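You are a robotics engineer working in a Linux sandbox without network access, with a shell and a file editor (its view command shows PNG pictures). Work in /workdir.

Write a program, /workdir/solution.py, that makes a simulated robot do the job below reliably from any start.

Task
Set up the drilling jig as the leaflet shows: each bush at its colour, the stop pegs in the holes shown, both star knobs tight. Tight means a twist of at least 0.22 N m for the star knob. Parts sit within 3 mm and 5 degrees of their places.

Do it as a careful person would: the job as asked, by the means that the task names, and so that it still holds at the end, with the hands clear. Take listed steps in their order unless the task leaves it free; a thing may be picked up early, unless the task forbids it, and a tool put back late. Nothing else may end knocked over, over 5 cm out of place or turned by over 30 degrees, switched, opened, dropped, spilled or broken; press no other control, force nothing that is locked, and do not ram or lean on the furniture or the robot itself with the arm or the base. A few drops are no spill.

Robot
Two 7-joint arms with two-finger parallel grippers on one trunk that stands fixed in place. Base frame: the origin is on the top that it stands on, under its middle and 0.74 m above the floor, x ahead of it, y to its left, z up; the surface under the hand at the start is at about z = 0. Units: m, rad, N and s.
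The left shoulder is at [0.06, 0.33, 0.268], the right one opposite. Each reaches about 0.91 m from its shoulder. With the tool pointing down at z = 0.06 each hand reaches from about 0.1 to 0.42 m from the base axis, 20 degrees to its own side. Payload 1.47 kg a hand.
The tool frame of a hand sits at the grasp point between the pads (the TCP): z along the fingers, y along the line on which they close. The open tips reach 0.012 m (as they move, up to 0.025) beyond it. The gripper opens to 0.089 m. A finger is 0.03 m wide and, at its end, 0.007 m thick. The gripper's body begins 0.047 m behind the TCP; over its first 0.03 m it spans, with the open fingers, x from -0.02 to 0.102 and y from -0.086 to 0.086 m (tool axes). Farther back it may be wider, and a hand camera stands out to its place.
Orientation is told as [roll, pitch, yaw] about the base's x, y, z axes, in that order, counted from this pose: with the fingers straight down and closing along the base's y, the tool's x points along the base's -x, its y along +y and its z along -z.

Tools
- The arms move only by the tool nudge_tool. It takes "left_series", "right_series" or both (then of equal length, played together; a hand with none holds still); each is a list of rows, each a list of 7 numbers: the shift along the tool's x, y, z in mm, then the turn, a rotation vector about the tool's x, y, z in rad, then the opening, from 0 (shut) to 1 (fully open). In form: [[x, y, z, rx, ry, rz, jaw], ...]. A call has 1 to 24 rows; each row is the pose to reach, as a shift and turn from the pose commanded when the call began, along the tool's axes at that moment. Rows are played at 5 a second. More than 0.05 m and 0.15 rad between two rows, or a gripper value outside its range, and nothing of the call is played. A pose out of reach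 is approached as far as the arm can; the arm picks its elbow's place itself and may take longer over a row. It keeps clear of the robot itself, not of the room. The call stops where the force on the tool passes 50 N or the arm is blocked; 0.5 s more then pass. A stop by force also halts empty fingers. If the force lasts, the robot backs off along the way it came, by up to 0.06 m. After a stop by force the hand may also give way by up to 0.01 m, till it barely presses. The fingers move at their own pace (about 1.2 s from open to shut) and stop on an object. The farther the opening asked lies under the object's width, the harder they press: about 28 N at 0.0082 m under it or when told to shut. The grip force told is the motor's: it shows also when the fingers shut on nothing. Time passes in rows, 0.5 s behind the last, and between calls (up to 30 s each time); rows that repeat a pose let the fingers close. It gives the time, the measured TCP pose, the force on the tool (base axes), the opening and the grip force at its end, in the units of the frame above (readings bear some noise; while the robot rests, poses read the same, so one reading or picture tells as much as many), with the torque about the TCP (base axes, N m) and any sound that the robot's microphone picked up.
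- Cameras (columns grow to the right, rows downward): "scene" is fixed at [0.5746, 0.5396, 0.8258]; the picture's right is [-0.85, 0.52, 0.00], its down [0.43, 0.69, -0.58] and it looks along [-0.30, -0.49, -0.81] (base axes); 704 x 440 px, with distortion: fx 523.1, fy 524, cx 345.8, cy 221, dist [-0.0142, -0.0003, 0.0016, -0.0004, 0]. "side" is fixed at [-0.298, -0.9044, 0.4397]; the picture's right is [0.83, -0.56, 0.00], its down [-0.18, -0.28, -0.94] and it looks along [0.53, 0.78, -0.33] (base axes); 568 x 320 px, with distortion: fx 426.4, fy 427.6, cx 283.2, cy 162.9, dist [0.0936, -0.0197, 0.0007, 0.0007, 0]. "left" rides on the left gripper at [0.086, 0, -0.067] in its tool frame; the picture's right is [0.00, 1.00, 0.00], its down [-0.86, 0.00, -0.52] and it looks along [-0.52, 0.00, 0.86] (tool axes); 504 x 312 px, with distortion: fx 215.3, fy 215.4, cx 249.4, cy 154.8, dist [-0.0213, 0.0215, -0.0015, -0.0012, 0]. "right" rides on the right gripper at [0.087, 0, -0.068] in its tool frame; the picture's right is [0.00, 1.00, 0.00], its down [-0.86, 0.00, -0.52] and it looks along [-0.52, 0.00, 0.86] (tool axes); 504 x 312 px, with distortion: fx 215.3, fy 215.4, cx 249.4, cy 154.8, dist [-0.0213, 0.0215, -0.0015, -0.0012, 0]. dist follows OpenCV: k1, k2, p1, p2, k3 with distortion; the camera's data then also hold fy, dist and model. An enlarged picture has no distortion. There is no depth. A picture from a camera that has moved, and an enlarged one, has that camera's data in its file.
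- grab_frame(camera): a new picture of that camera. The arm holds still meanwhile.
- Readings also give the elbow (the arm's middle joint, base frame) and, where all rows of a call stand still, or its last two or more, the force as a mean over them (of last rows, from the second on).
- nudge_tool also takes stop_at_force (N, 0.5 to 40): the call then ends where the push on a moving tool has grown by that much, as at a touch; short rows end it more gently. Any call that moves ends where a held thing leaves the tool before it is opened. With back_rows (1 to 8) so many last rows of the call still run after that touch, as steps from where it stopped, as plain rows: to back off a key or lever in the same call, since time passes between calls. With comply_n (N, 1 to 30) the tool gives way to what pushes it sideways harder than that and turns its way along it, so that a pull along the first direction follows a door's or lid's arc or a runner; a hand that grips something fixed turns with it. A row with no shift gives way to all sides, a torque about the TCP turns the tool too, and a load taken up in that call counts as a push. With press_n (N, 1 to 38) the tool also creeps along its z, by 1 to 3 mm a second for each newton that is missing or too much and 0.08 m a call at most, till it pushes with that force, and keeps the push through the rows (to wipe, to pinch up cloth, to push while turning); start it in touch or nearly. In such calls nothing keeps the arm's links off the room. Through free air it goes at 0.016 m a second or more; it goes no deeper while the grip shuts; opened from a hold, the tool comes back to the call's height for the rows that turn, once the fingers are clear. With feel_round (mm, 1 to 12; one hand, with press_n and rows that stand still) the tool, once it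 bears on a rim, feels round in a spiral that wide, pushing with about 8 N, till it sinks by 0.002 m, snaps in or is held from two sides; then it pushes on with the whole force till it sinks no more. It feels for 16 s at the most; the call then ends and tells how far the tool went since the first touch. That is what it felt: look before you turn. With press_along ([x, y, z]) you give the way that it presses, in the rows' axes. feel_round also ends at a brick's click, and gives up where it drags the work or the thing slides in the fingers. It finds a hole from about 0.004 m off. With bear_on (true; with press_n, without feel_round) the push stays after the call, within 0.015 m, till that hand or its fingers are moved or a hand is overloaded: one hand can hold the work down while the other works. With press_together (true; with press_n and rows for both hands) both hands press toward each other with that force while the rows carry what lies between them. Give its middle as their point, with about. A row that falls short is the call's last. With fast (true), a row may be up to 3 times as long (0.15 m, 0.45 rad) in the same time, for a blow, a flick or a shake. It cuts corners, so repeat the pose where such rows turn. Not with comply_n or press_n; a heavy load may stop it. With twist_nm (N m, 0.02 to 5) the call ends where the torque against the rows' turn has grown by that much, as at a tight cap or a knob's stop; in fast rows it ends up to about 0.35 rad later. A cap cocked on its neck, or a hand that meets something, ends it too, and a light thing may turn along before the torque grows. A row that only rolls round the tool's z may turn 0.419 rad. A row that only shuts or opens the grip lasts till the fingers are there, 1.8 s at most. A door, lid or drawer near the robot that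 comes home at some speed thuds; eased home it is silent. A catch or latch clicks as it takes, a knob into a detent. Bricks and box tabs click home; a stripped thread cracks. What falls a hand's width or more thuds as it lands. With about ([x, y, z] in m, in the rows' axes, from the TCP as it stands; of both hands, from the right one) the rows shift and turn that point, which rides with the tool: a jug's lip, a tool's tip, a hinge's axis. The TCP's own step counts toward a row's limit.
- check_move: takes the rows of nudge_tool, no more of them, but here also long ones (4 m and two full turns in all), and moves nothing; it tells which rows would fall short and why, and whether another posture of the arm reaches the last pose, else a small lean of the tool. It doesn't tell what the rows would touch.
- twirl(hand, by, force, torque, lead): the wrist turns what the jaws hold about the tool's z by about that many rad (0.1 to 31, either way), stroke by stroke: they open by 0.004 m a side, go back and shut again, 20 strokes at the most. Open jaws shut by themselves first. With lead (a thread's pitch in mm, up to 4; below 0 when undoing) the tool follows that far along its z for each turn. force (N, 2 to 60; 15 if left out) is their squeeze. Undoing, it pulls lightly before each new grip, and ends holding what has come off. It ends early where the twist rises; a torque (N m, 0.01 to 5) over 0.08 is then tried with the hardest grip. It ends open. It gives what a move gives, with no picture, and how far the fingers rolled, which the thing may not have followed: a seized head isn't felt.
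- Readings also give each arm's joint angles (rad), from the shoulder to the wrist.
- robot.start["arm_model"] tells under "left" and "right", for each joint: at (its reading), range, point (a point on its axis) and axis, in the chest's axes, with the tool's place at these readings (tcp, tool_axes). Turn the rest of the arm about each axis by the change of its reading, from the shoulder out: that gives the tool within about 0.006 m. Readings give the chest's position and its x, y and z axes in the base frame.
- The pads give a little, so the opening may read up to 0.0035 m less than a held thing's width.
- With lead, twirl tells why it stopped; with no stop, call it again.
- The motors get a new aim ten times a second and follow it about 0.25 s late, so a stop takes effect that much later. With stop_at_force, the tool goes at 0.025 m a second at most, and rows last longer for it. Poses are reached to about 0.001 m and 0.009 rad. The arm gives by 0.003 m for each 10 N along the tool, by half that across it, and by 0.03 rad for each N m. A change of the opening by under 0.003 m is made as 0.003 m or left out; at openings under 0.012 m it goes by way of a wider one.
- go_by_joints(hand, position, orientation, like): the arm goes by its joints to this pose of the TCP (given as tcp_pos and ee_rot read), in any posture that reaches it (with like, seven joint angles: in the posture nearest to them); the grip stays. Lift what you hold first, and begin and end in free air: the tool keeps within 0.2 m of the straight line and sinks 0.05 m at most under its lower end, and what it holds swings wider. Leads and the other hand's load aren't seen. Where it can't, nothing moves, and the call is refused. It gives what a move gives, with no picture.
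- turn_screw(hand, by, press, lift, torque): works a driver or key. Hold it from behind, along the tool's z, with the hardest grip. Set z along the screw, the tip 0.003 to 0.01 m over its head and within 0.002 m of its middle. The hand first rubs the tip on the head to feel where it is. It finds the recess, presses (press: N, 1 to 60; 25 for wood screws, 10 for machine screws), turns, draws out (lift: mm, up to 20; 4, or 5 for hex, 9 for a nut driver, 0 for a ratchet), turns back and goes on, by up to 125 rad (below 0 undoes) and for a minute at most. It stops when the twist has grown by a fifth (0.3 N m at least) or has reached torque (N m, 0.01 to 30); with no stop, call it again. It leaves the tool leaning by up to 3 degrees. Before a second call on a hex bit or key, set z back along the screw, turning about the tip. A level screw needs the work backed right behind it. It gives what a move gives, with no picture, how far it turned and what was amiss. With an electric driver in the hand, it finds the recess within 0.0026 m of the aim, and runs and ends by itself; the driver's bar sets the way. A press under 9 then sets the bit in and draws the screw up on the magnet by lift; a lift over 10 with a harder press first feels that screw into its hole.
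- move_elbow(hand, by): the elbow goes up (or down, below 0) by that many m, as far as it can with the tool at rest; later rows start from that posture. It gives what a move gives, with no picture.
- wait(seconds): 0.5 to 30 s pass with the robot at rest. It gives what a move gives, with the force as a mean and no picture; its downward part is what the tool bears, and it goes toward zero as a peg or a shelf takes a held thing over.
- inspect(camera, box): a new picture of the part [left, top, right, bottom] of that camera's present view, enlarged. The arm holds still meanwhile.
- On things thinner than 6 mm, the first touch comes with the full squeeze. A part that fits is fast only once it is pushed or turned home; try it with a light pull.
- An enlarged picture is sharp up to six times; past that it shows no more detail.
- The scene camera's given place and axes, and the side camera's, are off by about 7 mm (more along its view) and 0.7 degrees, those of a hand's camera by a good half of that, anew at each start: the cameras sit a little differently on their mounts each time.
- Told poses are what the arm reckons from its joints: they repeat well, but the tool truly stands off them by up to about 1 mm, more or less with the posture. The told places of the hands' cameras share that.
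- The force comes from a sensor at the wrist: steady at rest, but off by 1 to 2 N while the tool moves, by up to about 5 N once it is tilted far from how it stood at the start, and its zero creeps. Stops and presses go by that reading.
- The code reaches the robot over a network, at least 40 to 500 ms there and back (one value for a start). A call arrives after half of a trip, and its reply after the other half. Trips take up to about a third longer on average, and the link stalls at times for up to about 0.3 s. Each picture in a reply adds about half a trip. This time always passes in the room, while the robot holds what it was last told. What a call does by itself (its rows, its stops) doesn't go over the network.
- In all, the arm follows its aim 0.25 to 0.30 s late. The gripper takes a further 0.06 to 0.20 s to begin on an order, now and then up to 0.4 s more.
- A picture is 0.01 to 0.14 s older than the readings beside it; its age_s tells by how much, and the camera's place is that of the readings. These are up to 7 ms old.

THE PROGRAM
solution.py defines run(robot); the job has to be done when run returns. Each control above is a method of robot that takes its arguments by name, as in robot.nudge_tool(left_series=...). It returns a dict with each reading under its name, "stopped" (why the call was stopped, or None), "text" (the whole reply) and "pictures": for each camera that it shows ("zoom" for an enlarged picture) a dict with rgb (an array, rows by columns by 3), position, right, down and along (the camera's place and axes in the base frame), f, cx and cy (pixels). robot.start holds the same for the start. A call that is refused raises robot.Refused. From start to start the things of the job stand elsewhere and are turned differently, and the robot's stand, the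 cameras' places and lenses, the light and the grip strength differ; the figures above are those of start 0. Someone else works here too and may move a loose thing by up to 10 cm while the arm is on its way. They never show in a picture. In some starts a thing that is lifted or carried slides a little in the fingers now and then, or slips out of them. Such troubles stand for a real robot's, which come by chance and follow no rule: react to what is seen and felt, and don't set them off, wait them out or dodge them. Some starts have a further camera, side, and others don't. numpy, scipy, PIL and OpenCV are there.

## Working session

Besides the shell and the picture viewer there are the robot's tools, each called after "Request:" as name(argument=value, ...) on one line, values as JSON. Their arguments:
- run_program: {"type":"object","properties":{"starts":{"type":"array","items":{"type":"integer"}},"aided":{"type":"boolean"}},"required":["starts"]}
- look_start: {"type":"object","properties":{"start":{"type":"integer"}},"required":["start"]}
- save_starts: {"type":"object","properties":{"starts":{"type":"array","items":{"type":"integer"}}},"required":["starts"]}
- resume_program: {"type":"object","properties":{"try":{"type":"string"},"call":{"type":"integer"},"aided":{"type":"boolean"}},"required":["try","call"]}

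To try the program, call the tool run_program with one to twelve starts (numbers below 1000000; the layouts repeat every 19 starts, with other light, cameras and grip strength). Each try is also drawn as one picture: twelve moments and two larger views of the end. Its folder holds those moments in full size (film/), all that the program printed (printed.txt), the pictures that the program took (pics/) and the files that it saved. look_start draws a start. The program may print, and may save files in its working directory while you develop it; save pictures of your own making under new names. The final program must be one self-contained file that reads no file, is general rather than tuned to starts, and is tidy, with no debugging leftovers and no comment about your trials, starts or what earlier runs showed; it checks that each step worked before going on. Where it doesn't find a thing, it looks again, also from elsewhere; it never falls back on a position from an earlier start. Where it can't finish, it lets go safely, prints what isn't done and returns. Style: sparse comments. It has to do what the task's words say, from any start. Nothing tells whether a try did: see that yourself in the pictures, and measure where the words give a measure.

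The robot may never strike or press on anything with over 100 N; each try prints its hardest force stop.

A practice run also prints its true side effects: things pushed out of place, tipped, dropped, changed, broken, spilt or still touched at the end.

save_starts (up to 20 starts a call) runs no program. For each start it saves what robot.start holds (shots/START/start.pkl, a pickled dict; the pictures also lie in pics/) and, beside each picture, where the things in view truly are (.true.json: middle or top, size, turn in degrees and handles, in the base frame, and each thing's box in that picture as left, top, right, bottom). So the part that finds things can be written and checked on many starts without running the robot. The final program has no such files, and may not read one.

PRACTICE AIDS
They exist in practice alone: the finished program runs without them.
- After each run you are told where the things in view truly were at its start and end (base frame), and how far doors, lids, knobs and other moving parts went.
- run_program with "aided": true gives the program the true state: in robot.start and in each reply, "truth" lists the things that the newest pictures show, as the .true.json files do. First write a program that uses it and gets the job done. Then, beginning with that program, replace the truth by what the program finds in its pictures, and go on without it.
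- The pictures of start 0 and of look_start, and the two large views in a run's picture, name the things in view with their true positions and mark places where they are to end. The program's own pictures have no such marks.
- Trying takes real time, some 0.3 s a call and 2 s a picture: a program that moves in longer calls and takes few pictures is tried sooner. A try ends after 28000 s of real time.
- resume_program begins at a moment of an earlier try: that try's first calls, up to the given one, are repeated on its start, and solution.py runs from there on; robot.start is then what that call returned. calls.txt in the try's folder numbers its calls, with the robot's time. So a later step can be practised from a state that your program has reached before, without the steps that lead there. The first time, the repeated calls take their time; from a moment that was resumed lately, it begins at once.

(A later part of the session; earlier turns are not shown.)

```bash
cd /workdir && cat src/00_head.py src/10_geom.py src/12_solids.py src/14_parts.py
```

```text
"""Sets up the drilling jig as its leaflet shows. Lengths are in metres, poses are 4x4 matrices."""
import functools
import itertools

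import cv2
import numpy as np
from scipy import ndimage
from scipy.optimize import least_squares
from scipy.spatial.transform import Rotation

MM = 1e-3
X, Y, Z = np.eye(3)
DOWN = np.diag([-1.0, 1.0, -1.0])
# ---------------------------------------------------------------- geometry

def unit(v):
    v = np.asarray(v, float)
    return v / (np.linalg.norm(v, axis=-1, keepdims=True) + 1e-12)


def wrap(angle, period=2 * np.pi):
    return (angle + period / 2) % period - period / 2


def turn(vector):
    return cv2.Rodrigues(np.asarray(vector, float))[0]


def turn_of(R):
    return Rotation.from_matrix(R).as_rotvec()


def pose(p=(0, 0, 0), R=None):
    T = np.eye(4)
    T[:3, 3] = p
    if R is not None:
        T[:3, :3] = R
    return T


def flat_pose(x, y, z, yaw=0.0):
    return pose((x, y, z), turn(Z * yaw))


def inv(T):
    return pose(-T[:3, :3].T @ T[:3, 3], T[:3, :3].T)


def apply(T, points):
    return np.asarray(points, float) @ T[:3, :3].T + T[:3, 3]


def shifted(T, by):
    return pose(T[:3, 3] + by, T[:3, :3])


def backed(T, by):
    """A tool pose drawn back along its own axis."""
    return shifted(T, -by * T[:3, 2])


def yaw_of(T):
    return np.arctan2(T[1, 0], T[0, 0])


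def tilt_of(T):
    return np.arccos(np.clip(T[2, 2], -1, 1))


def between(A, B):
    """Distance and angle between two poses."""
    return np.linalg.norm(B[:3, 3] - A[:3, 3]), np.linalg.norm(turn_of(A[:3, :3].T @ B[:3, :3]))


def blend(A, B, s):
    return pose(A[:3, 3] + s * (B[:3, 3] - A[:3, 3]), A[:3, :3] @ turn(s * turn_of(A[:3, :3].T @ B[:3, :3])))


def tool_down(yaw, pitch=0.0):
    return turn(Z * yaw) @ turn(Y * pitch) @ DOWN


class View:
    """A picture with its camera. The camera's pose is the told one times the mount's correction."""

    def __init__(self, data, mount=None, hue=None):
        self.rgb = np.asarray(data['rgb'])
        self.height, self.width = self.rgb.shape[:2]
        u, _, vt = np.linalg.svd(np.column_stack([data['right'], data['down'], data['along']]))
        self.told = pose(data['position'], u @ vt)
        self.mount = np.eye(4) if mount is None else mount
        self.f = np.array([data['f'], data.get('fy', data['f'])])
        self.centre = np.array([data['cx'], data['cy']], float)
        self.dist = np.asarray(data.get('dist', np.zeros(5)), float)
        self.hue, self.screens, self.maps = hue, [], {}

    @property
    def T(self):
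        return self.told @ self.mount

    def _distort(self, n):
        k1, k2, p1, p2, k3 = self.dist
        x, y = n[..., 0], n[..., 1]
        r2 = np.minimum(x * x + y * y, 2.5)
        g = 1 + r2 * (k1 + r2 * (k2 + r2 * k3))
        return np.stack([x * g + 2 * p1 * x * y + p2 * (r2 + 2 * x * x),
                         y * g + p1 * (r2 + 2 * y * y) + 2 * p2 * x * y], -1)

    def project(self, points):
        c = apply(inv(self.T), points)
        n = c[..., :2] / np.maximum(c[..., 2:], 1e-4)
        return (self._distort(n) if self.dist.any() else n) * self.f + self.centre

    def rays(self, pixels):
        seen = (np.asarray(pixels, float) - self.centre) / self.f
        n = seen
        for _ in range(6 if self.dist.any() else 0):
            n = n + seen - self._distort(n)
        return unit(np.concatenate([n, np.ones(n.shape[:-1] + (1,))], -1) @ self.T[:3, :3].T)

    def on_level(self, pixels, z):
        d, eye = self.rays(pixels), self.T[:3, 3]
        return eye + d * ((z - eye[2]) / np.minimum(d[..., 2:], -1e-3))

    def inside(self, pixels, margin=0):
        return ((pixels >= margin) & (pixels <= np.array([self.width, self.height]) - 1 - margin)).all(-1)
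class Solid:
    """A box, or a cylinder along its z (round)."""

    def __init__(self, T, half, round=False):
        self.T, self.half, self.round = T, np.asarray(half, float), round

    def moved(self, T):
        return Solid(T @ self.T, self.half, self.round)

    def distance(self, points):
        p = (points - self.T[:3, 3]) @ self.T[:3, :3]
        if self.round:
            d = np.stack([np.hypot(p[..., 0], p[..., 1]), np.abs(p[..., 2])], -1) - self.half[1:]
        else:
            d = np.abs(p) - self.half
        return np.linalg.norm(np.maximum(d, 0), axis=-1) + np.minimum(d.max(-1), 0)

    def hides(self, eye, points, grow=0.0):
        back = inv(self.T)
        o = apply(back, eye)
        d = apply(back, points) - o
        d[np.abs(d) < 1e-9] = 1e-9
        half = self.half + grow
        a, b = (-half - o) / d, (half - o) / d
        enter, leave = np.minimum(a, b).max(-1), np.maximum(a, b).min(-1)
        if self.round:
            dd = (d[..., :2] ** 2).sum(-1)
            mid = -(d[..., :2] @ o[:2]) / dd
            room = mid ** 2 - (o[:2] @ o[:2] - half[0] ** 2) / dd
            span = np.where(room > 0, np.sqrt(np.abs(room)), -1)
            enter, leave = np.maximum(enter, mid - span), np.minimum(leave, mid + span)
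        return (enter < leave) & (enter < 1) & (leave > 0)

    def surface(self, step):
        along = [np.linspace(-h, h, max(2, int(2 * h / step) + 2)) for h in self.half]
        if self.round:
            angles = np.linspace(0, 2 * np.pi, max(10, int(6.3 * self.half[0] / step)), endpoint=False)
            rim = self.half[0] * np.column_stack([np.cos(angles), np.sin(angles)])
            p = np.array([[*xy, z] for z in along[2] for xy in rim] + [[0, 0, z] for z in along[2][[0, -1]]])
        else:
            p = np.stack(np.meshgrid(*along), -1).reshape(-1, 3)
            p = p[(np.abs(p) > self.half - 1e-9).any(1)]
        return apply(self.T, p)

    def faces(self):
        """Points well inside the faces, and their normals."""
        if self.round:
            out = [np.array([np.cos(a), np.sin(a), 0]) for a in np.arange(12) * np.pi / 6]
            rows = [(0.8 * o + s * Z, s * Z) for o in out for s in (-1, 1)] + [(o, o) for o in out]
        else:
            steps = [np.linspace(-0.8, 0.8, int(np.clip(h / 0.012 + 2, 2, 6))) for h in self.half]
            rows = [(p, s * np.eye(3)[k]) for k in range(3) for s in (-1, 1)
                    for p in itertools.product(*steps[:k], [s], *steps[k + 1:])]
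        points, normals = map(np.array, zip(*rows))
        return apply(self.T, points * self.half), normals @ self.T[:3, :3].T


def box(x, y, z):
    """A box from its three ranges in mm."""
    r = np.array([x, y, z], float) * MM
    return Solid(pose(r.mean(1)), np.abs(r[:, 1] - r[:, 0]) / 2)


def rod(radius, z, at=(0, 0)):
    """An upright cylinder, in mm."""
    return Solid(pose(np.array([*at, (z[0] + z[1]) / 2]) * MM), np.array([radius, radius, (z[1] - z[0]) / 2]) * MM, True)


def outline(corners, step, dark=0, closed=True):
    """Edge samples (point, tangent, dark) along a polygon in mm; dark is 1 where its inside is the darker side."""
    c = np.array(corners, float) * MM
    rows = []
    for a, b in zip(c, np.roll(c, -1, 0) if closed else c[1:]):
        n = max(1, round(np.linalg.norm(b - a) / (step * MM)))
        rows += [[*(a + (b - a) * (i + 0.5) / n), *unit(b - a), dark] for i in range(n)]
    return np.array(rows)


def ring(radius, z, at=(0, 0), dark=0, n=36):
    a = (np.arange(n) + 0.5) * 2 * np.pi / n
    c, s = np.cos(a), np.sin(a)
    return np.column_stack([(at[0] + radius * c) * MM, (at[1] + radius * s) * MM, np.full(n, z * MM),
                            -s, c, np.zeros(n), np.full(n, dark)])


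def frame(half_x, half_y, z, step, dark=0):
    return outline([(-half_x, -half_y, z), (half_x, -half_y, z), (half_x, half_y, z), (-half_x, half_y, z)], step, dark)


def posts(half_x, half_y, z, step):
    return np.vstack([outline([(i * half_x, j * half_y, z[0]), (i * half_x, j * half_y, z[1])], step, closed=False)
                      for i in (-1, 1) for j in (-1, 1)])


class Shape:
    """A part's solids and edges in its own frame. Barrels are rods whose outlines show; the coat bears the paint."""

    def __init__(self, paint, solids, edges, barrels=(), coat=None, from_below=None):
        self.paint, self.solids, self.barrels = paint, solids, barrels
        self.edges, self.from_below = np.vstack(edges), np.vstack(from_below or edges)
        self.faces, self.middle = (coat or solids[0]).faces(), solids[0].T[:3, 3]
        self.hull = np.vstack([s.surface(0.005 if s.round else 1) for s in solids] + [e[:, :3] for e in from_below or ()])
        self.radius = np.linalg.norm(self.hull - self.middle, axis=1).max()

    def faces_seen(self, T, eye):
        """Painted points in sight, and weights that favour the well lit ones."""
        points, normals = apply(T, self.faces[0]), self.faces[1] @ T[:3, :3].T
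        weights = (unit(eye - points) * normals).sum(1) * (0.15 + np.maximum(normals[:, 2], 0))
        return points[weights > 0.01], weights[weights > 0.01]

    def seen_from(self, eye):
        rows = [self.edges if eye[2] > self.middle[2] else self.from_below]
        for b in self.barrels:
            to_eye, r = (eye - b.T[:3, 3])[:2], b.half[0]
            if np.linalg.norm(to_eye) > 3 * r:
                swing = np.arccos(r / np.linalg.norm(to_eye))
                for a in np.arctan2(to_eye[1], to_eye[0]) + np.array([-swing, swing]):
                    line = np.array([[*(b.T[:3, 3] + [r * np.cos(a), r * np.sin(a), z]), 0, 0, 1, 0]
                                     for z in np.linspace(-0.8, 0.8, 7) * b.half[2]])
                    before_body = b.T[:2, 3].any() and self.solids[0].hides(eye, 2 * line[:, :3] - eye)[3]
                    rows += [line] * (not before_body)
        rows = np.vstack(rows)
        for s in self.solids:
            rows = rows[~s.hides(eye, rows[:, :3], -0.15 * MM)]
        return rows
# ---------------------------------------------------------------- the parts, in mm; z is up as assembled

PLATE_TOP, BAR_TOP, STUD_TOP = 18.0, 62.0, 73.0
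STUDS = [(10, 100), (10, -100)]
PEG_HOLES = [(-42, y) for y in (80, 40, 0, -40, -80)]
BUSH_HOLES = [(0, y) for y in (54, 18, -18, -54)]
HOLDER_HOLES = [(-24, y) for y in range(-100, 101, 40)]
BORES = {'red': 2.9, 'yellow': 3.9, 'green': 4.95, 'blue': 5.95}

NAMES = {'fence': 'fence', 'riser': 'riser block', 'bar': 'guide bar', 'washer': 'washer', 'knob': 'star knob',
         'peg': 'stop peg', **{colour: colour + ' bush' for colour in BORES}}
SHANKS = {'fence': 13.0, 'peg': 14.0, **dict.fromkeys(BORES, 13.5)}
STAND_HEIGHTS = {'bar': 20.0, 'washer': 22.0}
BAR_REST = [box((-11, 11), (-88, 88), (-20, -1))] + [box((-30, 30), (y - 7, y + 7), (-20, 0)) for y in (-82, 82)]
WASHER_STAND = [box((-45, 45), (-20, 20), (0, 12))] + [rod(6, (12, 21), (x, 0)) for x in (-24, 24)]

# The leaflet's frame lies at the middle of its lower edge; in SHEET, x runs up the sheet and y to its left.
SHEET = pose((-0.002, 0, 0.005), turn(Y * np.radians(30 - 90)))
PLAN, PLAN_SCALE = SHEET @ pose((0.0482, -0.1007, 0)), 0.4875
LEAFLET_SOLIDS = [box((0, 300), (-212, 212), (-55, 1)).moved(SHEET), box((62, 200), (-212, 212), (0, 110)),
                  box((122, 200), (-212, 212), (0, 215))]


def star(radius, lobe, z):
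    a = np.arange(72) * np.pi / 36
    r = radius + lobe * np.cos(6 * a)
    return outline(np.column_stack([r * np.cos(a), r * np.sin(a), np.full(72, z)]), 99)


def bush_shape(colour):
    head, shank, bore = rod(11, (13.9, 26.1)), rod(7.9, (1.1, 13.9)), BORES[colour]
    return Shape(colour, [rod(10.5, (13.9, 26.5)), head, shank, rod(6.8, (0, 1.1))],
                 [ring(10.5, 26.5), ring(bore, 26.5, dark=1), ring(10.95, 13.9), ring(7.95, 1.1, n=24), ring(bore, 0, dark=1, n=24)],
                 [head, shank])


def peg_shape():
    head, shank = rod(10.9, (14.7, 31.2)), rod(7.9, (2, 14.7))
    return Shape('brass', [head, shank, rod(6, (0, 32))], [ring(10.85, 31.2, n=48), ring(10.9, 14.7), ring(7.9, 2, n=24)],
                 [head, shank])


def fence_shape():
    pins = [rod(3.8, (0, 13), (0, y)) for y in (-50, 50)]
    ends = [outline([(-9, y, 13), (9, y, 13), (9, y, 37), (-9, y, 37)], 1.5) for y in (-75, 75)]
    sides = [outline([(x, -75, z), (x, 75, z)], 4, closed=False) for x in (-9, 9) for z in (13, 37)]
    return Shape('beech', [box((-9, 9), (-75, 75), (13, 37))] + pins, ends + sides, pins)


def knob_shape():
    hub, flange = rod(9.4, (4, 12)), rod(9, (0, 4))
    lobes = [rod(4.8, (13.2, 23.7), (15.2 * np.cos(a), 15.2 * np.sin(a))) for a in np.arange(6) * np.pi / 3]
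    return Shape('black', [rod(16, (12, 25)), hub, flange] + lobes,
                 [ring(8.1, 25, dark=-1), ring(4.3, 25, dark=1), star(16.75, 1.85, 25), star(18.15, 2, 13)[::2], ring(9, 0), ring(9.4, 4)],
                 [hub] + lobes, from_below=[ring(9.05, 0), ring(4.25, 0, dark=1), ring(9.4, 4), ring(9.4, 12, dark=1, n=24),
                                            star(17.15, 1.85, 12), star(18, 2, 23.7)])


def leaflet_shape():
    edges = outline([(0, -210, 0), (297, -210, 0), (297, 210, 0), (0, 210, 0)], 10)
    edges[:, :3], edges[:, 3:6] = apply(SHEET, edges[:, :3]), edges[:, 3:6] @ SHEET[:3, :3].T
    return Shape('grey', [box((0, 297), (-210, 210), (-1, 0)).moved(SHEET)], [edges])


SHAPES = {
    'plate': Shape('birch', [box((-70, 70), (-140, 140), (0, PLATE_TOP))] + [rod(4, (PLATE_TOP, STUD_TOP), s) for s in STUDS],
                   [frame(70.1, 140.1, PLATE_TOP, 6, -1)] + [ring(8.1, PLATE_TOP, h, 1, 24) for h in PEG_HOLES]
                   + [ring(4.0, PLATE_TOP, (32, y), 1, 16) for y in (-50, 50)]),
    'leaflet': leaflet_shape(),
    'plan': Shape('beech', [box((-34, 34), (-68, 68), (-1, 0))], [frame(70 * PLAN_SCALE, 140 * PLAN_SCALE, 0, 3, 1)]),
    'holder': Shape('pine', [box((-44, 44), (-122, 122), (0, 22))],
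                    [frame(44, 122, 22, 6, -1)] + [ring(8.5, 22, h, 1, 12) for h in HOLDER_HOLES]),
    'fence': fence_shape(),
    'riser': Shape('beech', [box((-18, 18), (-18, 18), (0, 30))],
                   [frame(18, 18, 30, 2), ring(4.5, 30, dark=1), frame(18, 18, 0, 4), posts(18, 18, (0, 30), 4),
                    ring(4.5, 0, dark=1)]),
    'bar': Shape('grey', [box((-19, 19), (-120, 120), (0, 14))],
                 [frame(19, 120, 14, 4)] + [ring(8.2, 14, h) for h in BUSH_HOLES]
                 + [ring(4.5, 14, (0, y), n=20) for y in (-100, 100)], coat=box((-11.9, 11.9), (-140, 140), (0, 14))),
    'washer': Shape('grey', [rod(12, (0, 2.5))], [ring(12, 2.5, n=48), ring(12, 0), ring(4.3, 2.5, n=24), ring(4.3, 0, n=24)]),
    'knob': knob_shape(),
    'peg': peg_shape(),
    **{colour: bush_shape(colour) for colour in BORES},
}


def resting(kind, tip, yaws, lift=0.0):
    """Poses of a part tipped about its y by so many degrees, with its middle over the origin."""
    shape = SHAPES[kind]
    R = turn(Y * np.radians(tip)) @ turn(Z * (np.pi / 6 if kind == 'knob' and 0 < tip < 180 else 0))
    middle = R @ shape.middle
    T = pose((-middle[0], -middle[1], lift * MM - (shape.hull @ R.T)[:, 2].min()), R)
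    return [flat_pose(0, 0, 0, np.radians(yaw)) @ T for yaw in yaws]


ROUND = ('peg', 'washer', *BORES)
STANCES = {
    'plate': [(0, range(-12, 13, 3))], 'leaflet': [(0, range(-21, 22, 3))], 'holder': [(0, range(0, 360, 4))],
    'fence': [(0, range(0, 180, 4)), (90, range(0, 360, 4)), (180, range(0, 180, 4))],
    'riser': [(0, range(0, 90, 9)), (90, range(0, 180, 9))],
    'bar': [(0, range(0, 180, 3), lift) for lift in (STAND_HEIGHTS['bar'], 0)],
    'washer': [(0, [0], lift) for lift in (STAND_HEIGHTS['washer'], 0)],
    'knob': [(0, range(0, 60, 10)), (180, range(0, 60, 10)), (56, range(0, 360, 12)), (90, range(0, 360, 12))],
    'peg': [(0, [0]), (180, [0]), (90, range(0, 360, 12))],
    **{colour: [(0, [0]), (180, [0]), (78, range(0, 360, 12)), (90, range(0, 360, 12))] for colour in BORES},
}
RESTS = {kind: [resting(kind, *stance) for stance in stances] for kind, stances in STANCES.items()}
# A part that has fallen may also lean on something.
LEANS = {kind: [resting(kind, tip, range(0, 360, 24)) for tip in tips]
         for kind, tips in {'washer': (18, 40, 65, 90), 'knob': (18, 35, 115, 155), 'riser': (18, 45, 72),
                            **dict.fromkeys(('peg', *BORES), (18, 50, 115, 155))}.items()}


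class Thing:
    def __init__(self, kind, T, score=1.0):
        self.kind, self.T, self.score = kind, T, score
        self.shape, self.name = SHAPES[kind], NAMES.get(kind, kind)
        self.fitted = self.tight = self.doubtful = False

    def solids(self, T=None):
        own = [rod(20, (12, 25)), rod(9.4, (0, 12))] if self.kind == 'knob' else self.shape.solids
        return [s.moved(self.T if T is None else T) for s in own]

    @property
    def middle(self):
        return apply(self.T, self.shape.middle)


# ---------------------------------------------------------------- the robot's hand

FULL_GAP = 0.0888


def tip_reach(gap):
    """How far the fingertips reach beyond the TCP; the fingers swing on a link."""
    return np.sqrt(0.055 ** 2 - (gap / 2 - 0.009) ** 2) - 0.0299


def finger_solids(gap):
    h, tip = gap / 2 / MM, tip_reach(gap) / MM
    parts = [((-16, 16), (h, h + 7), (tip - 42, tip)), ((-9, 9), (h + 6, h + 13), (tip - 45, tip - 10)),
             ((-16, 16), (h, h + 21), (tip - 70, tip - 42)), ((-9, 9), (h + 20, h + 34), (tip - 80, tip - 53)),
             ((-9, 9), (h + 33, min(h + 52, 87)), (tip - 95, tip - 63))]
    return [box(x, side * np.array(y), z) for x, y, z in parts for side in (-1, 1)]


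HAND_BODY = [box((-24, 33), (-55, 55), (-87, -47)), box((-38, 39), (-55, 55), (-165, -87)),
             box((-58, -30), (-28, 28), (-126, -86)), box((75, 114), (-15, 15), (-104, -66)),
             box((38, 80), (-7, 7), (-132, -96))]
HAND_POINTS = np.vstack([s.surface(0.011) for s in HAND_BODY])
OPEN_TIPS = np.array([(x, y, 0.01) for x in (-0.016, 0.016) for y in (-0.052, -0.044, 0.044, 0.052)])


@functools.lru_cache(maxsize=None)
def finger_points(gap_mm):
    return np.vstack([s.surface(0.004 if i < 4 else 0.008) for i, s in enumerate(finger_solids(gap_mm * MM))])


def clearance(points, solids, cap=0.05):
    """The least distance from points to solids, told up to cap."""
    low, high = points.min(0), points.max(0)
    middle, radius = (low + high) / 2, np.linalg.norm(high - low) / 2
    for s in solids:
        if s.distance(middle) - radius < cap:
            cap = min(cap, s.distance(points).min())
    return cap
```

```bash
cd /workdir && cat src/30_fit.py src/32_find.py
```

```text
# ---------------------------------------------------------------- fitting shapes to edges

def sample(image, pixels):
    p = np.asarray(pixels, np.float32)
    flat = p.reshape(-1, 2)
    pad = -len(flat) % 1024 + 1024
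    grid = np.vstack([flat, np.zeros((pad, 2), np.float32)]).reshape(-1, 1024, 2)
    out = cv2.remap(image, grid, None, cv2.INTER_LINEAR, borderMode=cv2.BORDER_REPLICATE)
    return out.reshape(-1, *image.shape[2:])[:len(flat)].reshape(p.shape[:-1] + image.shape[2:])


def smooth_of(view):
    if not hasattr(view, 'smooth'):
        view.smooth = cv2.GaussianBlur(view.rgb.astype(np.float32), (0, 0), 0.8)
    return view.smooth


def visible_edges(view, shape, T, screens=()):
    """Points in the part's frame, their pixels, the normals (toward a polygon's inside) and the dark sides."""
    eye = view.T[:3, 3]
    rows = shape.seen_from(apply(inv(T), eye))
    points = apply(T, rows[:, :3])
    pixels = view.project(points)
    keep = view.inside(pixels, 3) & ((points - eye) @ view.T[:3, 2] > 0.02)
    for s in (*screens, *view.screens):
        keep &= ~s.hides(eye, points, 0.6 * MM)
    tangent = unit(view.project(points + rows[:, 3:6] @ T[:3, :3].T * 1e-4) - pixels)
    normal = np.column_stack([tangent[:, 1], -tangent[:, 0]])
    return rows[keep, :3], pixels[keep], normal[keep], rows[keep, 6]


def edge_profiles(view, pixels, normal, dark, reach):
    """Edge strength along each normal, at half-pixel offsets."""
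    offsets = np.arange(-int(2 * reach) - 1, int(2 * reach) + 2) * 0.5
    line = pixels[:, None] + np.r_[offsets[0] - 1, offsets[0] - 0.5, offsets, offsets[-1] + 0.5,
                                   offsets[-1] + 1][:, None] * normal[:, None]
    side = np.column_stack([-normal[:, 1], normal[:, 0]])[:, None]
    colour = sum(sample(smooth_of(view), line + k * side) for k in (-1.2, 0, 1.2)) / 3
    step = colour[:, 4:] - colour[:, :-4]
    strength = np.linalg.norm(step, axis=-1) / np.sqrt(colour.mean(-1).mean(-1, keepdims=True) + 20)
    strength[step.sum(-1) * dark[:, None] > 0] *= 0.2
    return offsets, strength


def match_edges(view, pixels, normal, dark, reach):
    """Offset of the best edge along each normal, and a weight for it."""
    offsets, s = edge_profiles(view, pixels, normal, dark, reach)
    peaks = (s[:, 1:-1] >= s[:, :-2]) & (s[:, 1:-1] > s[:, 2:])
    merit = np.sqrt(s[:, 1:-1]) * peaks * np.exp(-0.7 * (offsets[1:-1] / reach) ** 2)
    i, n = merit.argmax(1) + 1, np.arange(len(s))
    a, b, c = s[n, i - 1], s[n, i], s[n, i + 1]
    offset = offsets[i] + 0.5 * np.clip(0.5 * (a - c) / np.minimum(a - 2 * b + c, -1e-6), -1, 1)
    return offset, np.clip((b - 0.35) / 1.0, 0, 1) * (merit.max(1) > 0)


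def moved_by(T, d, about=np.zeros(3)):
    R = turn(d[3:]) @ T[:3, :3]
    return pose(apply(T, about) + d[:3] - R @ about, R)


def scale_at(view, point):
    """Pixels per metre."""
    return view.f[0] / max((point - view.T[:3, 3]) @ view.T[:3, 2], 0.03)


def fit(views, shape, T, slack, reach, screens=(), axes=np.eye(3)):
    """Refines a pose. slack: its prior spread in mm and degrees along the given axes; reach: search width in m.

    Returns the pose and the share of the visible edges that were found where it puts them."""
    slack = np.array(slack, float) * ([MM] * 3 + [np.pi / 180] * 3)
    basis = np.kron(np.eye(2), axes)[:, slack > 0] * slack[slack > 0]
    x = np.zeros(basis.shape[1])
    for shrink in (1, 0.7, 0.45, 0.25, 0.12, 0, 0):
        found = []
        for view in views:
            now = moved_by(T, basis @ x, shape.middle)
            points, pixels, normal, dark = visible_edges(view, shape, now, screens)
            if len(points):
                width = np.clip(reach * shrink * scale_at(view, now[:3, 3]), 2.0, 60)
                offset, weight = match_edges(view, pixels, normal, dark, width)
                found.append((view, points, pixels + offset[:, None] * normal, normal, weight, np.full(len(points), width)))
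        if not found:
            return T, 0.0
        weight, width = (np.concatenate([f[k] for f in found]) for k in (4, 5))

        def misses(x):
            now = moved_by(T, basis @ x, shape.middle)
            return np.concatenate([((v.project(apply(now, p)) - u) * n).sum(1) for v, p, u, n, _, _ in found])

        r = misses(x)
        J = np.column_stack([(misses(x + e * 1e-3) - r) / 1e-3 for e in np.eye(len(x))])
        step = np.zeros(len(x))
        for soft in (0.6, 0.4, 0.3, 0.25, 0.25):
            w = weight / (1 + ((r + J @ step) / (soft * width)) ** 2) ** 2 / (0.4 * width + 0.7) ** 2
            step = -np.linalg.solve(J.T @ (J * w[:, None]) + np.eye(len(x)), J.T @ (w * r) + x)
        x = x + step
    hits = weight * np.exp(-0.5 * ((r + J @ step) / 1.0) ** 2)
    return moved_by(T, basis @ x, shape.middle), float(hits.sum() / max(len(hits), 20))
# ---------------------------------------------------------------- finding shapes by paint and edges

# Relative to the bench top: log(R/G), log(B/G), the darkest and the brightest log level; then spread and most glare.
PAINTS = {'bench': (0, 0, -1.5, 0.2, 0.035, 0.2), 'beech': (0.01, -0.14, 0.2, 0.9, 0.04, 0.35),
          'pine': (-0.09, -0.11, 0.25, 1.0, 0.04, 0.3), 'birch': (-0.12, 0.06, 0.35, 1.2, 0.035, 0.5),
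          'grey': (-0.25, 0.19, -0.4, 1.4, 0.06, 0), 'black': (-0.24, 0.19, -1.4, 0.25, 0.075, 0),
          'brass': (0.08, -0.8, -1.2, 1.0, 0.14, 0.45), 'yellow': (-0.07, -0.75, -0.4, 1.1, 0.08, 0.55),
          'red': (0.55, 0.06, -0.8, 0.8, 0.08, 0.55), 'green': (-0.62, -0.17, -0.8, 0.8, 0.08, 0.55),
          'blue': (-0.6, 0.52, -0.8, 0.8, 0.07, 0.45)}
GLARE = np.array([-0.26, 0.21])
LOOK_ALIKE = [('pine', 'birch'), ('brass', 'yellow'), ('grey', 'black')]


def tones_of(view):
    logs = np.log(smooth_of(view) + 8)
    return np.dstack([logs[..., 0] - logs[..., 1], logs[..., 2] - logs[..., 1], logs.mean(-1)])


def bench_hue(view):
    """The bench's hue in this camera, from a picture that shows much of it."""
    pixels = np.stack(np.meshgrid(np.arange(2, view.width, 4), np.arange(2, view.height, 4)), -1).reshape(-1, 2)
    x, y, _ = view.on_level(pixels, 0).T
    tones = tones_of(view)[pixels[:, 1], pixels[:, 0]][(x > 0) & (x < 0.62) & (np.abs(y) < 0.55)]
    mode = np.array([0.28, -0.22, 4.45])
    for width in (2, 1.5, 1, 1, 0.7, 0.7):
        weights = np.exp(-0.5 * (((tones - mode) / (width * np.array([0.06, 0.06, 0.25]))) ** 2).sum(1)) + 1e-12
        mode = weights @ tones / weights.sum()
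    return mode[:2]


def paint_map(view, paint):
    """How likely each pixel is to show this paint."""
    def likeness(name):
        *hue, low, high, spread, glare = PAINTS[name]
        off, way, level = tones[..., :2] - np.float32(hue), np.float32(GLARE - hue), tones[..., 2]
        off -= np.clip(off @ way / (way @ way + 1e-6), -0.5 * glare, glare)[..., None] * way
        return np.exp(-0.5 * (((off / spread) ** 2).sum(-1) + ((level - np.clip(level, low, high)) / 0.15) ** 2))

    if paint not in view.maps:
        tones = tones_of(view) - np.r_[view.hue, 0].astype(np.float32)
        levels = tones[..., 2][np.linalg.norm(tones[..., :2], axis=-1) < 0.035]
        tones[..., 2] -= np.median(levels) if len(levels) > 4000 else 4.3
        like = {name: likeness(name) for name in PAINTS}
        for name in PAINTS:
            kin = next((group for group in LOOK_ALIKE if name in group), (name,))
            others = np.max([like[other] for other in PAINTS if other not in kin], axis=0)
            view.maps[name] = (like[name] / (like[name] + others + 0.04)).astype(np.float16)
    return view.maps[paint]


def edge_map(view, blur):
    """The colour gradient's tensor (xx, xy, yy) at a blur in pixels."""
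    blur = round(max(blur, 0.9), 1)
    if blur not in view.maps:
        image = cv2.GaussianBlur(view.rgb.astype(np.float32), (0, 0), blur)
        gx, gy = (cv2.Sobel(image, -1, *d) * blur / 8 / np.sqrt(image.mean(-1, keepdims=True) + 20) for d in ((1, 0), (0, 1)))
        view.maps[blur] = np.dstack([(gx * gx).sum(-1), (gx * gy).sum(-1), (gy * gy).sum(-1)]).astype(np.float32)
    return view.maps[blur]


def uncovered(view, solids):
    """A mask of the pixels that show none of these solids."""
    mask = np.zeros((view.height, view.width), np.uint8)
    mask[2:-2, 2:-2] = 1
    for s in solids:
        corners = s.surface(0.02)
        corners = corners[(corners - view.T[:3, 3]) @ view.T[:3, 2] > 0.01]
        if len(corners):
            cv2.fillConvexPoly(mask, cv2.convexHull(np.clip(view.project(corners), -9000, 9000).astype(np.int32)), 0)
    return mask


def look_up(view, image, points):
    """An image's values at these points, and whether they are in the picture and not behind a finger."""
    if not hasattr(view, 'free'):
        view.free = uncovered(view, view.screens)
    pixels = np.clip(view.project(points) + 0.5, 0, [view.width - 1, view.height - 1]).astype(int)
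    return image[pixels[..., 1], pixels[..., 0]], view.free[pixels[..., 1], pixels[..., 0]]


def painted(view, shape, T, shifts=np.zeros((1, 3))):
    """The share of a shape's faces that show its paint, for each shift of its pose."""
    points, weights = shape.faces_seen(T, view.T[:3, 3])
    values, seen = look_up(view, paint_map(view, shape.paint), points + shifts[:, None])
    return (values * seen) @ weights / np.maximum(seen @ weights, 0.7 * weights.sum() + 1e-9)


def outlined(view, shape, T, shifts, step):
    """How well a shape's edges lie on the picture's, to within a step, for each shift of its pose."""
    rows = shape.seen_from(apply(inv(T), view.T[:3, 3]))
    rows = rows[::len(rows) // 90 + 1]
    points = apply(T, rows[:, :3])
    tx, ty = unit(view.project(points + rows[:, 3:6] @ T[:3, :3].T * 1e-4) - view.project(points)).T
    tensor, seen = look_up(view, edge_map(view, 0.55 * step * scale_at(view, apply(T, shape.middle))), points + shifts[:, None])
    xx, xy, yy = np.moveaxis(tensor, -1, 0)
    along = np.maximum(xx * tx * tx + 2 * xy * tx * ty + yy * ty * ty, 0)
    across = np.maximum(np.sqrt(np.maximum(xx + yy - along, 0)) - np.sqrt(along), 0)
    return (across / (across + 0.5) * seen).sum(1) / np.maximum(seen.sum(1), 0.7 * len(rows))


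def guesses(view, kind, spots, step, stances=RESTS):
    """(merit, pose) of the best places for a part among the spots under its middle, best first."""
    shape, centre, found = SHAPES[kind], spots.mean(0), []
    for rests in stances.get(kind, ()):
        own = []
        for rest in rests:
            T = shifted(rest, centre)
            paint = painted(view, shape, T, spots - centre)
            keep = np.argsort(-paint)[:60 if shape.radius < 0.05 else 1500]
            keep = keep[paint[keep] > max(0.15, 0.6 * paint.max())]
            if len(keep):
                merit = outlined(view, shape, T, spots[keep] - centre, step) * np.sqrt(paint[keep])
                own.append((merit.max(), shifted(rest, spots[keep[merit.argmax()]])))
        own.sort(key=lambda g: -g[0])
        found += own[:1] + [g for g in own if between(g[1], own[0][1])[1] > 0.3][:1]
    return sorted(found, key=lambda g: -g[0])


def grid(centre, half_x, half_y, step):
    x, y = np.meshgrid(np.arange(-half_x, half_x + 1e-9, step), np.arange(-half_y, half_y + 1e-9, step), indexing='ij')
    return np.stack([centre[0] + x, centre[1] + y, 0 * x], -1)


def step_for(kind):
    return float(np.clip(SHAPES[kind].radius / 14, 0.003, 0.008))


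def scan(view, kind, spots, known):
    """Guesses for each patch of the part's paint in a wide picture. spots: a grid on what the part may rest on."""
    shape, step = SHAPES[kind], step_for(kind)
    tops = spots + Z * apply(RESTS[kind][0][0], shape.hull[np.abs(shape.solids[0].distance(shape.hull)) < 1e-4])[:, 2].max()
    paint, seen = look_up(view, paint_map(view, shape.paint) * cv2.erode(uncovered(view, known), None), tops)
    paint = ndimage.gaussian_filter(paint.astype(float) * seen * ((tops - view.T[:3, 3]) @ view.T[:3, 2] > 0.05), 1.3)
    likely, found = paint > 0.25, []
    while likely.any() and len(found) < 14:
        best = spots[np.unravel_index(np.argmax(paint * likely), paint.shape)]
        near = np.linalg.norm((spots - best)[..., :2], axis=-1) < 1.3 * shape.radius
        found.append(guesses(view, kind, spots[near & ndimage.binary_dilation(likely)], step)[:1])
        likely &= ~near
    return [g for one in found for g in one]


def level_axes(T):
    """Upright axes whose y lies along the part's y, or across a part that has tipped."""
    y = unit(np.cross(Z, T[:3, 2]) if abs(T[2, 2]) < 0.9 else T[:3, 1] * [1, 1, 0])
    return np.column_stack([np.cross(y, Z), y, Z])


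def judge(views, kind, T, reach, height=0.0, screens=(), leaning=False):
    """A resting part's fitted pose, and a score for its edges and its paint. height: how unsure that is, in mm."""
    shape, tipped = SHAPES[kind], abs(T[2, 2]) < 0.9
    swing = 4 * (kind == 'fence'), 3 * (tipped and kind not in ('fence', 'riser')), 0 if kind in ROUND and not tipped else 5
    slack = (reach / MM, reach / MM, height, *((9, 9, 9) if leaning else swing))
    T, edges = fit(views, shape, T, slack, reach, screens, level_axes(T))
    return T, edges * np.sqrt(min(1.0, 1.5 * max(painted(view, shape, T)[0] for view in views)))
```

```bash
cd /workdir && cat src/40_eyes.py
```

```text
# ---------------------------------------------------------------- looking round

COUNTS = {'holder': 1, 'bar': 1, 'washer': 2, 'fence': 1, 'riser': 2, 'knob': 2, **dict.fromkeys(BORES, 1), 'peg': 2}
RIVALS = ('yellow', 'peg', 'knob', 'washer')
SEEN, SURE = 0.42, 0.66


def cube(point, half):
    return point + half * np.array(list(itertools.product((-1, 1), repeat=3)))


def calibrate(views, T):
    """The camera's error on its mount and the plate's pose, from pictures of the plate taken from all round."""
    shape, mount = SHAPES['plate'], np.eye(4)

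    def changed(x):
        return mount @ pose(x[:3] * MM, turn(x[3:6] * MM)), moved_by(T, np.r_[x[6:8], 0, 0, 0, x[8]] * MM)

    def misses(x):
        tried, plate = changed(x)
        out = [x * 0.02]
        for view, points, pixels, normal, weight in found:
            view.mount = tried
            out.append(((view.project(apply(plate, points)) - pixels) * normal).sum(1) * weight)
        return np.concatenate(out)

    for reach in (0.008, 0.003, 0.001, 0.001):
        found = []
        for view in views:
            view.mount = mount
            points, pixels, normal, dark = visible_edges(view, shape, fit([view], shape, T, (5, 5, 5, 0.3, 0.3, 1), reach)[0])
            if len(points):
                offset, weight = match_edges(view, pixels, normal, dark, 2.0)
                found.append((view, points, pixels + offset[:, None] * normal, normal, weight))
        best = least_squares(misses, np.zeros(9), loss='soft_l1', f_scale=0.5)
        mount, T = changed(best.x)
    return mount, T, np.median(np.abs(best.fun))


def marks_of(view, T):
    """The bar's pose with its colour marks toward its -x, their order from its +y, and how plainly they show."""
    readings = []
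    for way in (T, T @ flat_pose(0, 0, 0, np.pi)):
        points = apply(way, np.array([[(x, y + dy, 14) for x in (-16, -14) for dy in (-7, 0, 7)] for _, y in BUSH_HOLES]) * MM)
        shares = {c: np.prod(look_up(view, paint_map(view, c), points), axis=0).mean(1) for c in BORES}
        readings += [(np.mean([shares[c][i] for i, c in enumerate(order)]), order, way) for order in itertools.permutations(BORES)]
    best, second = sorted(readings, key=lambda r: -r[0])[:2]
    return best[2], best[1], best[0] - second[0]


class Eyes:
    """Finds the things on the bench and keeps the room's list of them."""

    def __init__(self, room):
        self.room, self.wide, self.after_fall = room, [], False

    def overview(self, arm, point, distances=(0.36, 0.44, 0.3), **options):
        if not any(self.room.go_to_see(arm, point, d, **options) for d in distances):
            return None
        view = arm.look()
        if arm.hue is None:
            arm.hue = view.hue = bench_hue(view)
        return view

    def find_plate(self):
        room = self.room
        for y, arm in itertools.product((0.0, 0.15, -0.15), room.arms[::-1]):
            view = self.overview(arm, np.array([0.28, y, 0]), (0.48, 0.54))
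            found = scan(view, 'plate', grid((0.3, 0.05), 0.2, 0.4, step_for('plate')), []) if view else []
            for _, T in sorted(found, key=lambda g: -g[0])[:2]:
                T, score = judge([view], 'plate', T, 0.012, 5)
                if score > 0.55:
                    room.plate = Thing('plate', flat_pose(*T[:2, 3], 0, yaw_of(T)), score)
                    room.things.append(room.plate)
                    return
        raise Trouble('the base plate was not found')

    def learn_camera(self, arm):
        room, plate, views = self.room, self.room.plate, []
        self.overview(arm, plate.middle - 0.08 * X)
        for distance in (1.0, 1.3):
            for yaw, pitch, d, y in ((0, 0.2, 0.19, 0.08), (0, 0.2, 0.19, -0.08), (1.57, 0, 0.22, 0), (1.57, 0.54, 0.34, 0),
                                     (3.14, 0.3, 0.19, 0.08), (3.14, 0.3, 0.19, -0.08), (-1.57, 0, 0.22, 0), (-1.57, 0.5, 0.3, 0)):
                if room.go_to_see(arm, apply(plate.T, [0, y, PLATE_TOP * MM]), d * distance,
                                  lambda back, R: abs(wrap(yaw_of(R) - np.pi - yaw)), pitches=(pitch,)):
                    views.append(arm.look(apply(plate.T, plate.shape.hull * 1.05)))
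            if len(views) >= 5:
                arm.align(views)
                arm.mount, arm.plate, miss = calibrate(views, plate.T)
                log('calibrated', arm.side, len(views), arm.mount[:3, 3] * 1e3, np.degrees(turn_of(arm.mount[:3, :3])), arm.plate[:3, 3] * 1e3, np.degrees(yaw_of(arm.plate)), miss)
                if miss < 0.6:
                    plate.T = arm.plate
                    return
        raise Trouble(f'the {arm.side} camera could not be lined up with the plate')

    def find_leaflet(self):
        room = self.room
        for (y, x), arm in itertools.product(((0, -0.5), (0.08, -0.3), (-0.08, -0.65)), room.by_nearness(room.plate.middle)):
            view = self.overview(arm, apply(room.plate.T, [0.22, y, 0.14]), (0.4, 0.46), pitches=(0.0, -0.2),
                                 cost=lambda back, R: np.linalg.norm(back - [x, 0, 0.85]), screened=False)
            spots = grid(apply(room.plate.T, [0.23, 0, 0]), 0.1, 0.18, 0.008).reshape(-1, 3)
            for _, T in guesses(view, 'leaflet', spots, 0.008) if view else []:
                T, score = judge([view], 'leaflet', T, 0.012)
                log('leaflet', apply(T, [0.0965, 0, 0]), np.degrees(yaw_of(T)) - 90, score)
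                if score > 0.5:
                    room.leaflet = T
                    return
        raise Trouble('the leaflet was not found')

    def read_leaflet(self):
        """The holes that the leaflet's view from above shows pegs in."""
        room, expected = self.room, self.room.leaflet @ PLAN
        for (x, distance), arm in itertools.product(((-0.6, 0.3), (-0.4, 0.36), (-0.75, 0.42)), room.by_nearness(expected[:3, 3])):
            if room.go_to_see(arm, expected[:3, 3], distance, lambda back, R: np.linalg.norm(back - [x, 0, 0.8]), pitches=(0.0, -0.2)):
                view = arm.look(apply(expected, SHAPES['plan'].hull * 1.4))
                T, score = fit([view], SHAPES['plan'], expected, (6, 6, 3, 1, 1, 2), 0.009, axes=expected[:3, :3])
                discs = np.array([ring(4, 0, hole, n=8)[:, :3] for hole in PEG_HOLES]) * PLAN_SCALE
                tones, seen = look_up(view, tones_of(view), apply(T, discs))
                blueness = tones[..., 1].mean(1)
                order = np.argsort(blueness)
                log('plan', score, (inv(expected) @ T)[:3, 3] * 1e3, blueness)
                if score > 0.6 and seen.all() and blueness[order[2]] - blueness[order[1]] > 0.15:
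                    return [PEG_HOLES[i] for i in sorted(order[:2])]
        raise Trouble('the leaflet could not be read')

    def slabs(self):
        """What a part may lie on."""
        room = self.room
        bare = [s for s in room.fixtures() if not s.round] * self.after_fall
        return bare + [t.solids()[0] for t in room.things if t.kind in ('plate', 'holder') or (t.kind == 'bar' and t.fitted)]

    def ground(self, spots):
        """The spots, raised to about where a part would rest on a slab or in its holes."""
        spots = np.array(spots)
        for slab in self.slabs():
            over = slab.distance(spots * [1, 1, 0] + Z * slab.T[2, 3]) < 0
            spots[over, 2] = np.maximum(spots[over, 2], slab.T[2, 3] + slab.half[2] - 0.007)
        return spots

    def sinking(self, kind, T):
        """How far a part lies above the surface, or the seat in a hole, that it is nearest to."""
        middle, levels = apply(T, SHAPES[kind].middle), [0.0]
        if kind in STAND_HEIGHTS and (kind not in self.room.stands or clearance(middle[None], self.room.stands[kind]) < 0.015):
            levels.append(STAND_HEIGHTS[kind] * MM)
        for slab in self.slabs():
            if slab.distance(np.r_[middle[:2], slab.T[2, 3]]) < 0.01:
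                top = slab.T[2, 3] + slab.half[2]
                levels += [top, top - SHANKS.get(kind, 0) * MM * (T[2, 2] > 0.95)]
        return min(apply(T, SHAPES[kind].hull)[:, 2].min() - np.array(levels), key=abs)

    def screens(self, without):
        return self.room.low(without) + self.room.tall() + self.room.bases

    def refine(self, views, kind, T, reach, without=(), leaning=False):
        screens = self.screens(without)
        T, score = judge(views, kind, T, reach, 8, screens, leaning)
        above, ray = self.sinking(kind, T), apply(T, SHAPES[kind].middle) - views[-1].T[:3, 3]
        shown, whole = (len(visible_edges(views[-1], SHAPES[kind], T, s)[0]) for s in (screens, ()))
        plainness = min(1.0, 2 * shown / max(whole, 1))
        if above < 4 * MM and not leaning:
            rested, again = judge(views, kind, shifted(T, -ray * above / ray[2]), 1.5 * MM, 0, screens)
            if again > 0.85 * score or above < -1.5 * MM:
                return rested, again * plainness
        return T, 0.9 * score * plainness

    def is_free(self, kind, T, without=()):
        room, middle = self.room, apply(T, SHAPES[kind].middle)
        solids = self.screens(without) + room.fixtures() * (kind not in STAND_HEIGHTS)
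        twin = any(np.linalg.norm(t.middle - middle) < 0.008 for t in room.all_of(kind) if t not in without)
        return clearance(middle[None], solids) > (-1 if kind == 'washer' else 4) * MM and not twin

    def identify(self, view, sought, point, radius, without=()):
        """The sought part, or one like it, that a close picture shows near the point; or None."""
        found = []
        for stances, kind in [(RESTS, kind) for kind in (RIVALS if sought in RIVALS else (sought,))] + [(LEANS, sought)]:
            if stances is LEANS and (not self.after_fall or any(t.score > (SURE if t.kind == sought else 0.5) for t in found)):
                break
            step = max(step_for(kind) * 0.55, radius / 16)
            spots = self.ground(grid(point, radius, radius, step)).reshape(-1, 3)
            tried = guesses(view, kind, spots, step, stances)
            for merit, T in [g for g in tried if g[0] > 0.7 * tried[0][0]][:6]:
                T, score = self.refine([view], kind, T, 2 * step, without, stances is LEANS)
                log('      tried', kind, round(merit, 2), round(score, 2), apply(T, SHAPES[kind].middle) * 1e3, round(np.degrees(tilt_of(T))))
                score *= 1.0 if T[2, 2] > 0.9 and stances is RESTS else 0.88
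                if score > SEEN and self.is_free(kind, T, without):
                    found.append(Thing(kind, T, score))
        best = max(found, key=lambda t: t.score, default=None)
        if best and best.kind == 'bar':
            best.T, best.marks, plain = marks_of(view, best.T)
            log('marks', best.marks, plain)
            return best if plain > 0.12 else None
        return best

    def come_close(self, point, radius, aside):
        """The arm whose camera now looks at the point from near by, or None."""
        for arm, distance in itertools.product(self.room.by_nearness(point), np.array([0.19, 0.3, 0.42]) + radius):
            outward = turn(Z * aside) @ unit((point - arm.base) * [1, 1, 0])
            if self.room.go_to_see(arm, point, distance, lambda back, R: abs(back[2] - 0.9) - 0.3 * back @ outward,
                                   pitches=(-0.25, 0.0, 0.2, 0.4)):
                return arm
        return None

    def examine(self, kind, point, aside=0.0):
        """Takes a close look at a place where a part of this kind may be."""
        radius = SHAPES[kind].radius
        arm = self.come_close(point, radius, aside)
        return arm and self.identify(arm.look(cube(point, 0.85 * radius + 0.018)), kind, point, 0.02 + 0.1 * radius)

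    def look_again(self, arm, thing):
        """Brings a part's pose up to date from where the hand hovers. Returns how far it has shifted and turned."""
        was, radius = thing.T, thing.shape.radius
        view = arm.look(cube(thing.middle, 0.85 * radius + 0.012))
        T, score = self.refine([view], thing.kind, was, 3 * MM, [thing])
        level, as_good = judge([view], thing.kind, was, 3 * MM, 0, self.screens([thing]))
        if as_good > max(score - 0.08, SEEN):
            T, score = level, max(score, as_good)
        if score < min(0.85 * thing.score, SURE):
            other = self.identify(view, thing.kind, thing.middle, 0.025, [thing])
            if other and other.kind == thing.kind and other.score > score + 0.05:
                T, score = other.T, other.score
        log('again', thing.kind, round(score, 2), (T - was)[:3, 3] * 1e3, round(np.degrees(between(was, T)[1]), 1))
        if score < SEEN:
            raise Trouble(f'the {thing.name} is no longer where it was')
        thing.T = T
        return between(was, T)

    def survey(self, turn_by=0.0):
        """Wide pictures of the whole bench."""
        self.wide = []
        for arm, side in zip(self.room.arms, (1, -1)):
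            for x, y in ((-0.19, 0.14), (0.1, 0.14), (0.12, 0.45), (-0.19, 0.45)):
                point = apply(self.room.plate.T, [x, side * y, 0])
                self.glance(arm, np.maximum(point, [0.15, -9, 0]), turn_by)

    def glance(self, arm, point, turn_by=0.0):
        outward = turn(Z * turn_by) @ unit((point - arm.base) * [1, 1, 0])
        view = self.overview(arm, point, cost=lambda back, R: 1 - back[2] + 0.15 * R[:, 0] @ -outward)
        self.wide += [view] * bool(view)
        return view

    def candidates(self, kind):
        room, found = self.room, []
        (near, far), (right, left) = BENCH
        spots = apply(room.plate.T, grid(((near + far) / 2, 0), (far - near) / 2, left, step_for(kind)))
        spots = self.ground(spots)
        known = room.low(room.all_of('plate') + room.all_of('holder')) + room.bases + POLE + room.card()
        known += room.fixtures() * (kind not in STAND_HEIGHTS)
        for view in self.wide:
            found += [(merit, apply(T, SHAPES[kind].middle)) for merit, T in scan(view, kind, spots, known) if self.is_free(kind, T)]
        best = []
        for merit, point in sorted(found, key=lambda f: -f[0]):
            if merit > 0.2 and all(np.linalg.norm(point - other) > 0.012 + 0.3 * SHAPES[kind].radius for _, other in best):
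                best.append((merit, point))
        log('candidates', kind, [(round(m, 2), (p * 1e3).round().tolist()) for m, p in best[:5]])
        return [point for _, point in best[:6]] + self.hideouts() * (kind == 'washer' and self.after_fall)

    def hideouts(self):
        """Places where a wide picture does not tell a washer from what it lies on."""
        bars = [apply(bar.T, [0, y, 0.014]) for bar in self.room.all_of('bar') if bar.fitted for y in np.linspace(-0.1, 0.1, 6)]
        return [apply(base.T, [x, 0, 0.008]) for base in self.room.stands.get('washer', [])[:1] for x in (-0.022, 0.022)] + bars

    def missing(self):
        return [kind for kind, count in COUNTS.items() if len(self.room.all_of(kind)) < count]

    def note(self, thing):
        room = self.room
        room.things.append(thing)
        log('FOUND', thing.kind, round(thing.score, 2), thing.middle * 1e3, 'tilt', round(np.degrees(tilt_of(thing.T))), 'yaw', round(np.degrees(yaw_of(thing.T))))
        if thing.kind == 'bar' and abs(thing.T[2, 3] - STAND_HEIGHTS['bar'] * MM) < 0.003 and 'bar' not in room.stands:
            room.stands['bar'] = [s.moved(thing.T) for s in BAR_REST]
        pair = [t.T[:3, 3] for t in room.all_of('washer') if abs(t.T[2, 3] - 0.022) < 0.003]
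        if thing.kind == 'washer' and len(pair) == 2:
            at = flat_pose(*np.mean(pair, axis=0)[:2], 0, np.arctan2(*(pair[1] - pair[0])[1::-1]))
            room.stands['washer'] = [s.moved(at) for s in WASHER_STAND]

    def confirmed(self, thing, aside, enough):
        """A doubtful find, or a part on its side, counts once a look from elsewhere agrees with it."""
        def is_plain(found):
            return found.score > SURE and abs(found.T[2, 2]) > 0.97

        if thing is None or is_plain(thing):
            return thing
        for turn_by in (1.7, -1.7)[:1 + (thing.score > SURE)]:
            again = self.examine(thing.kind, thing.middle, aside + turn_by)
            if again and is_plain(again):
                return again
            if again and again.kind == thing.kind and np.linalg.norm(again.middle - thing.middle) < 0.006 \
                    and thing.score + again.score > 2 * enough:
                return max(thing, again, key=lambda t: t.score)
        return None

    def pursue(self, aside=0.0, enough=0.53):
        """Follows up the wide pictures for each kind that is short."""
        for kind in self.missing():
            for point in self.candidates(kind) if kind in self.missing() else []:
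                if kind in self.missing() and clearance(point[None], self.room.low()) > (-0.5 if kind == 'washer' else -2) * MM:
                    thing = self.confirmed(self.examine(kind, point, aside), aside, enough)
                    if thing and thing.kind in self.missing():
                        self.note(thing)

    def take_stock(self, near=None):
        """Looks for the parts that are short, first round a place where one was lost."""
        self.after_fall = near is not None
        for turn_by in (0.0, 2.0) if near is not None else ():
            if self.missing():
                self.wide = []
                any(self.glance(arm, near * [1, 1, 0], turn_by) for arm in self.room.by_nearness(near))
                self.pursue(turn_by)
        for turn_by, enough in ((0.0, 0.53), (1.4, 0.5), (-1.4, 0.45)):
            if self.missing():
                self.survey(turn_by)
                self.pursue(turn_by, enough)
```

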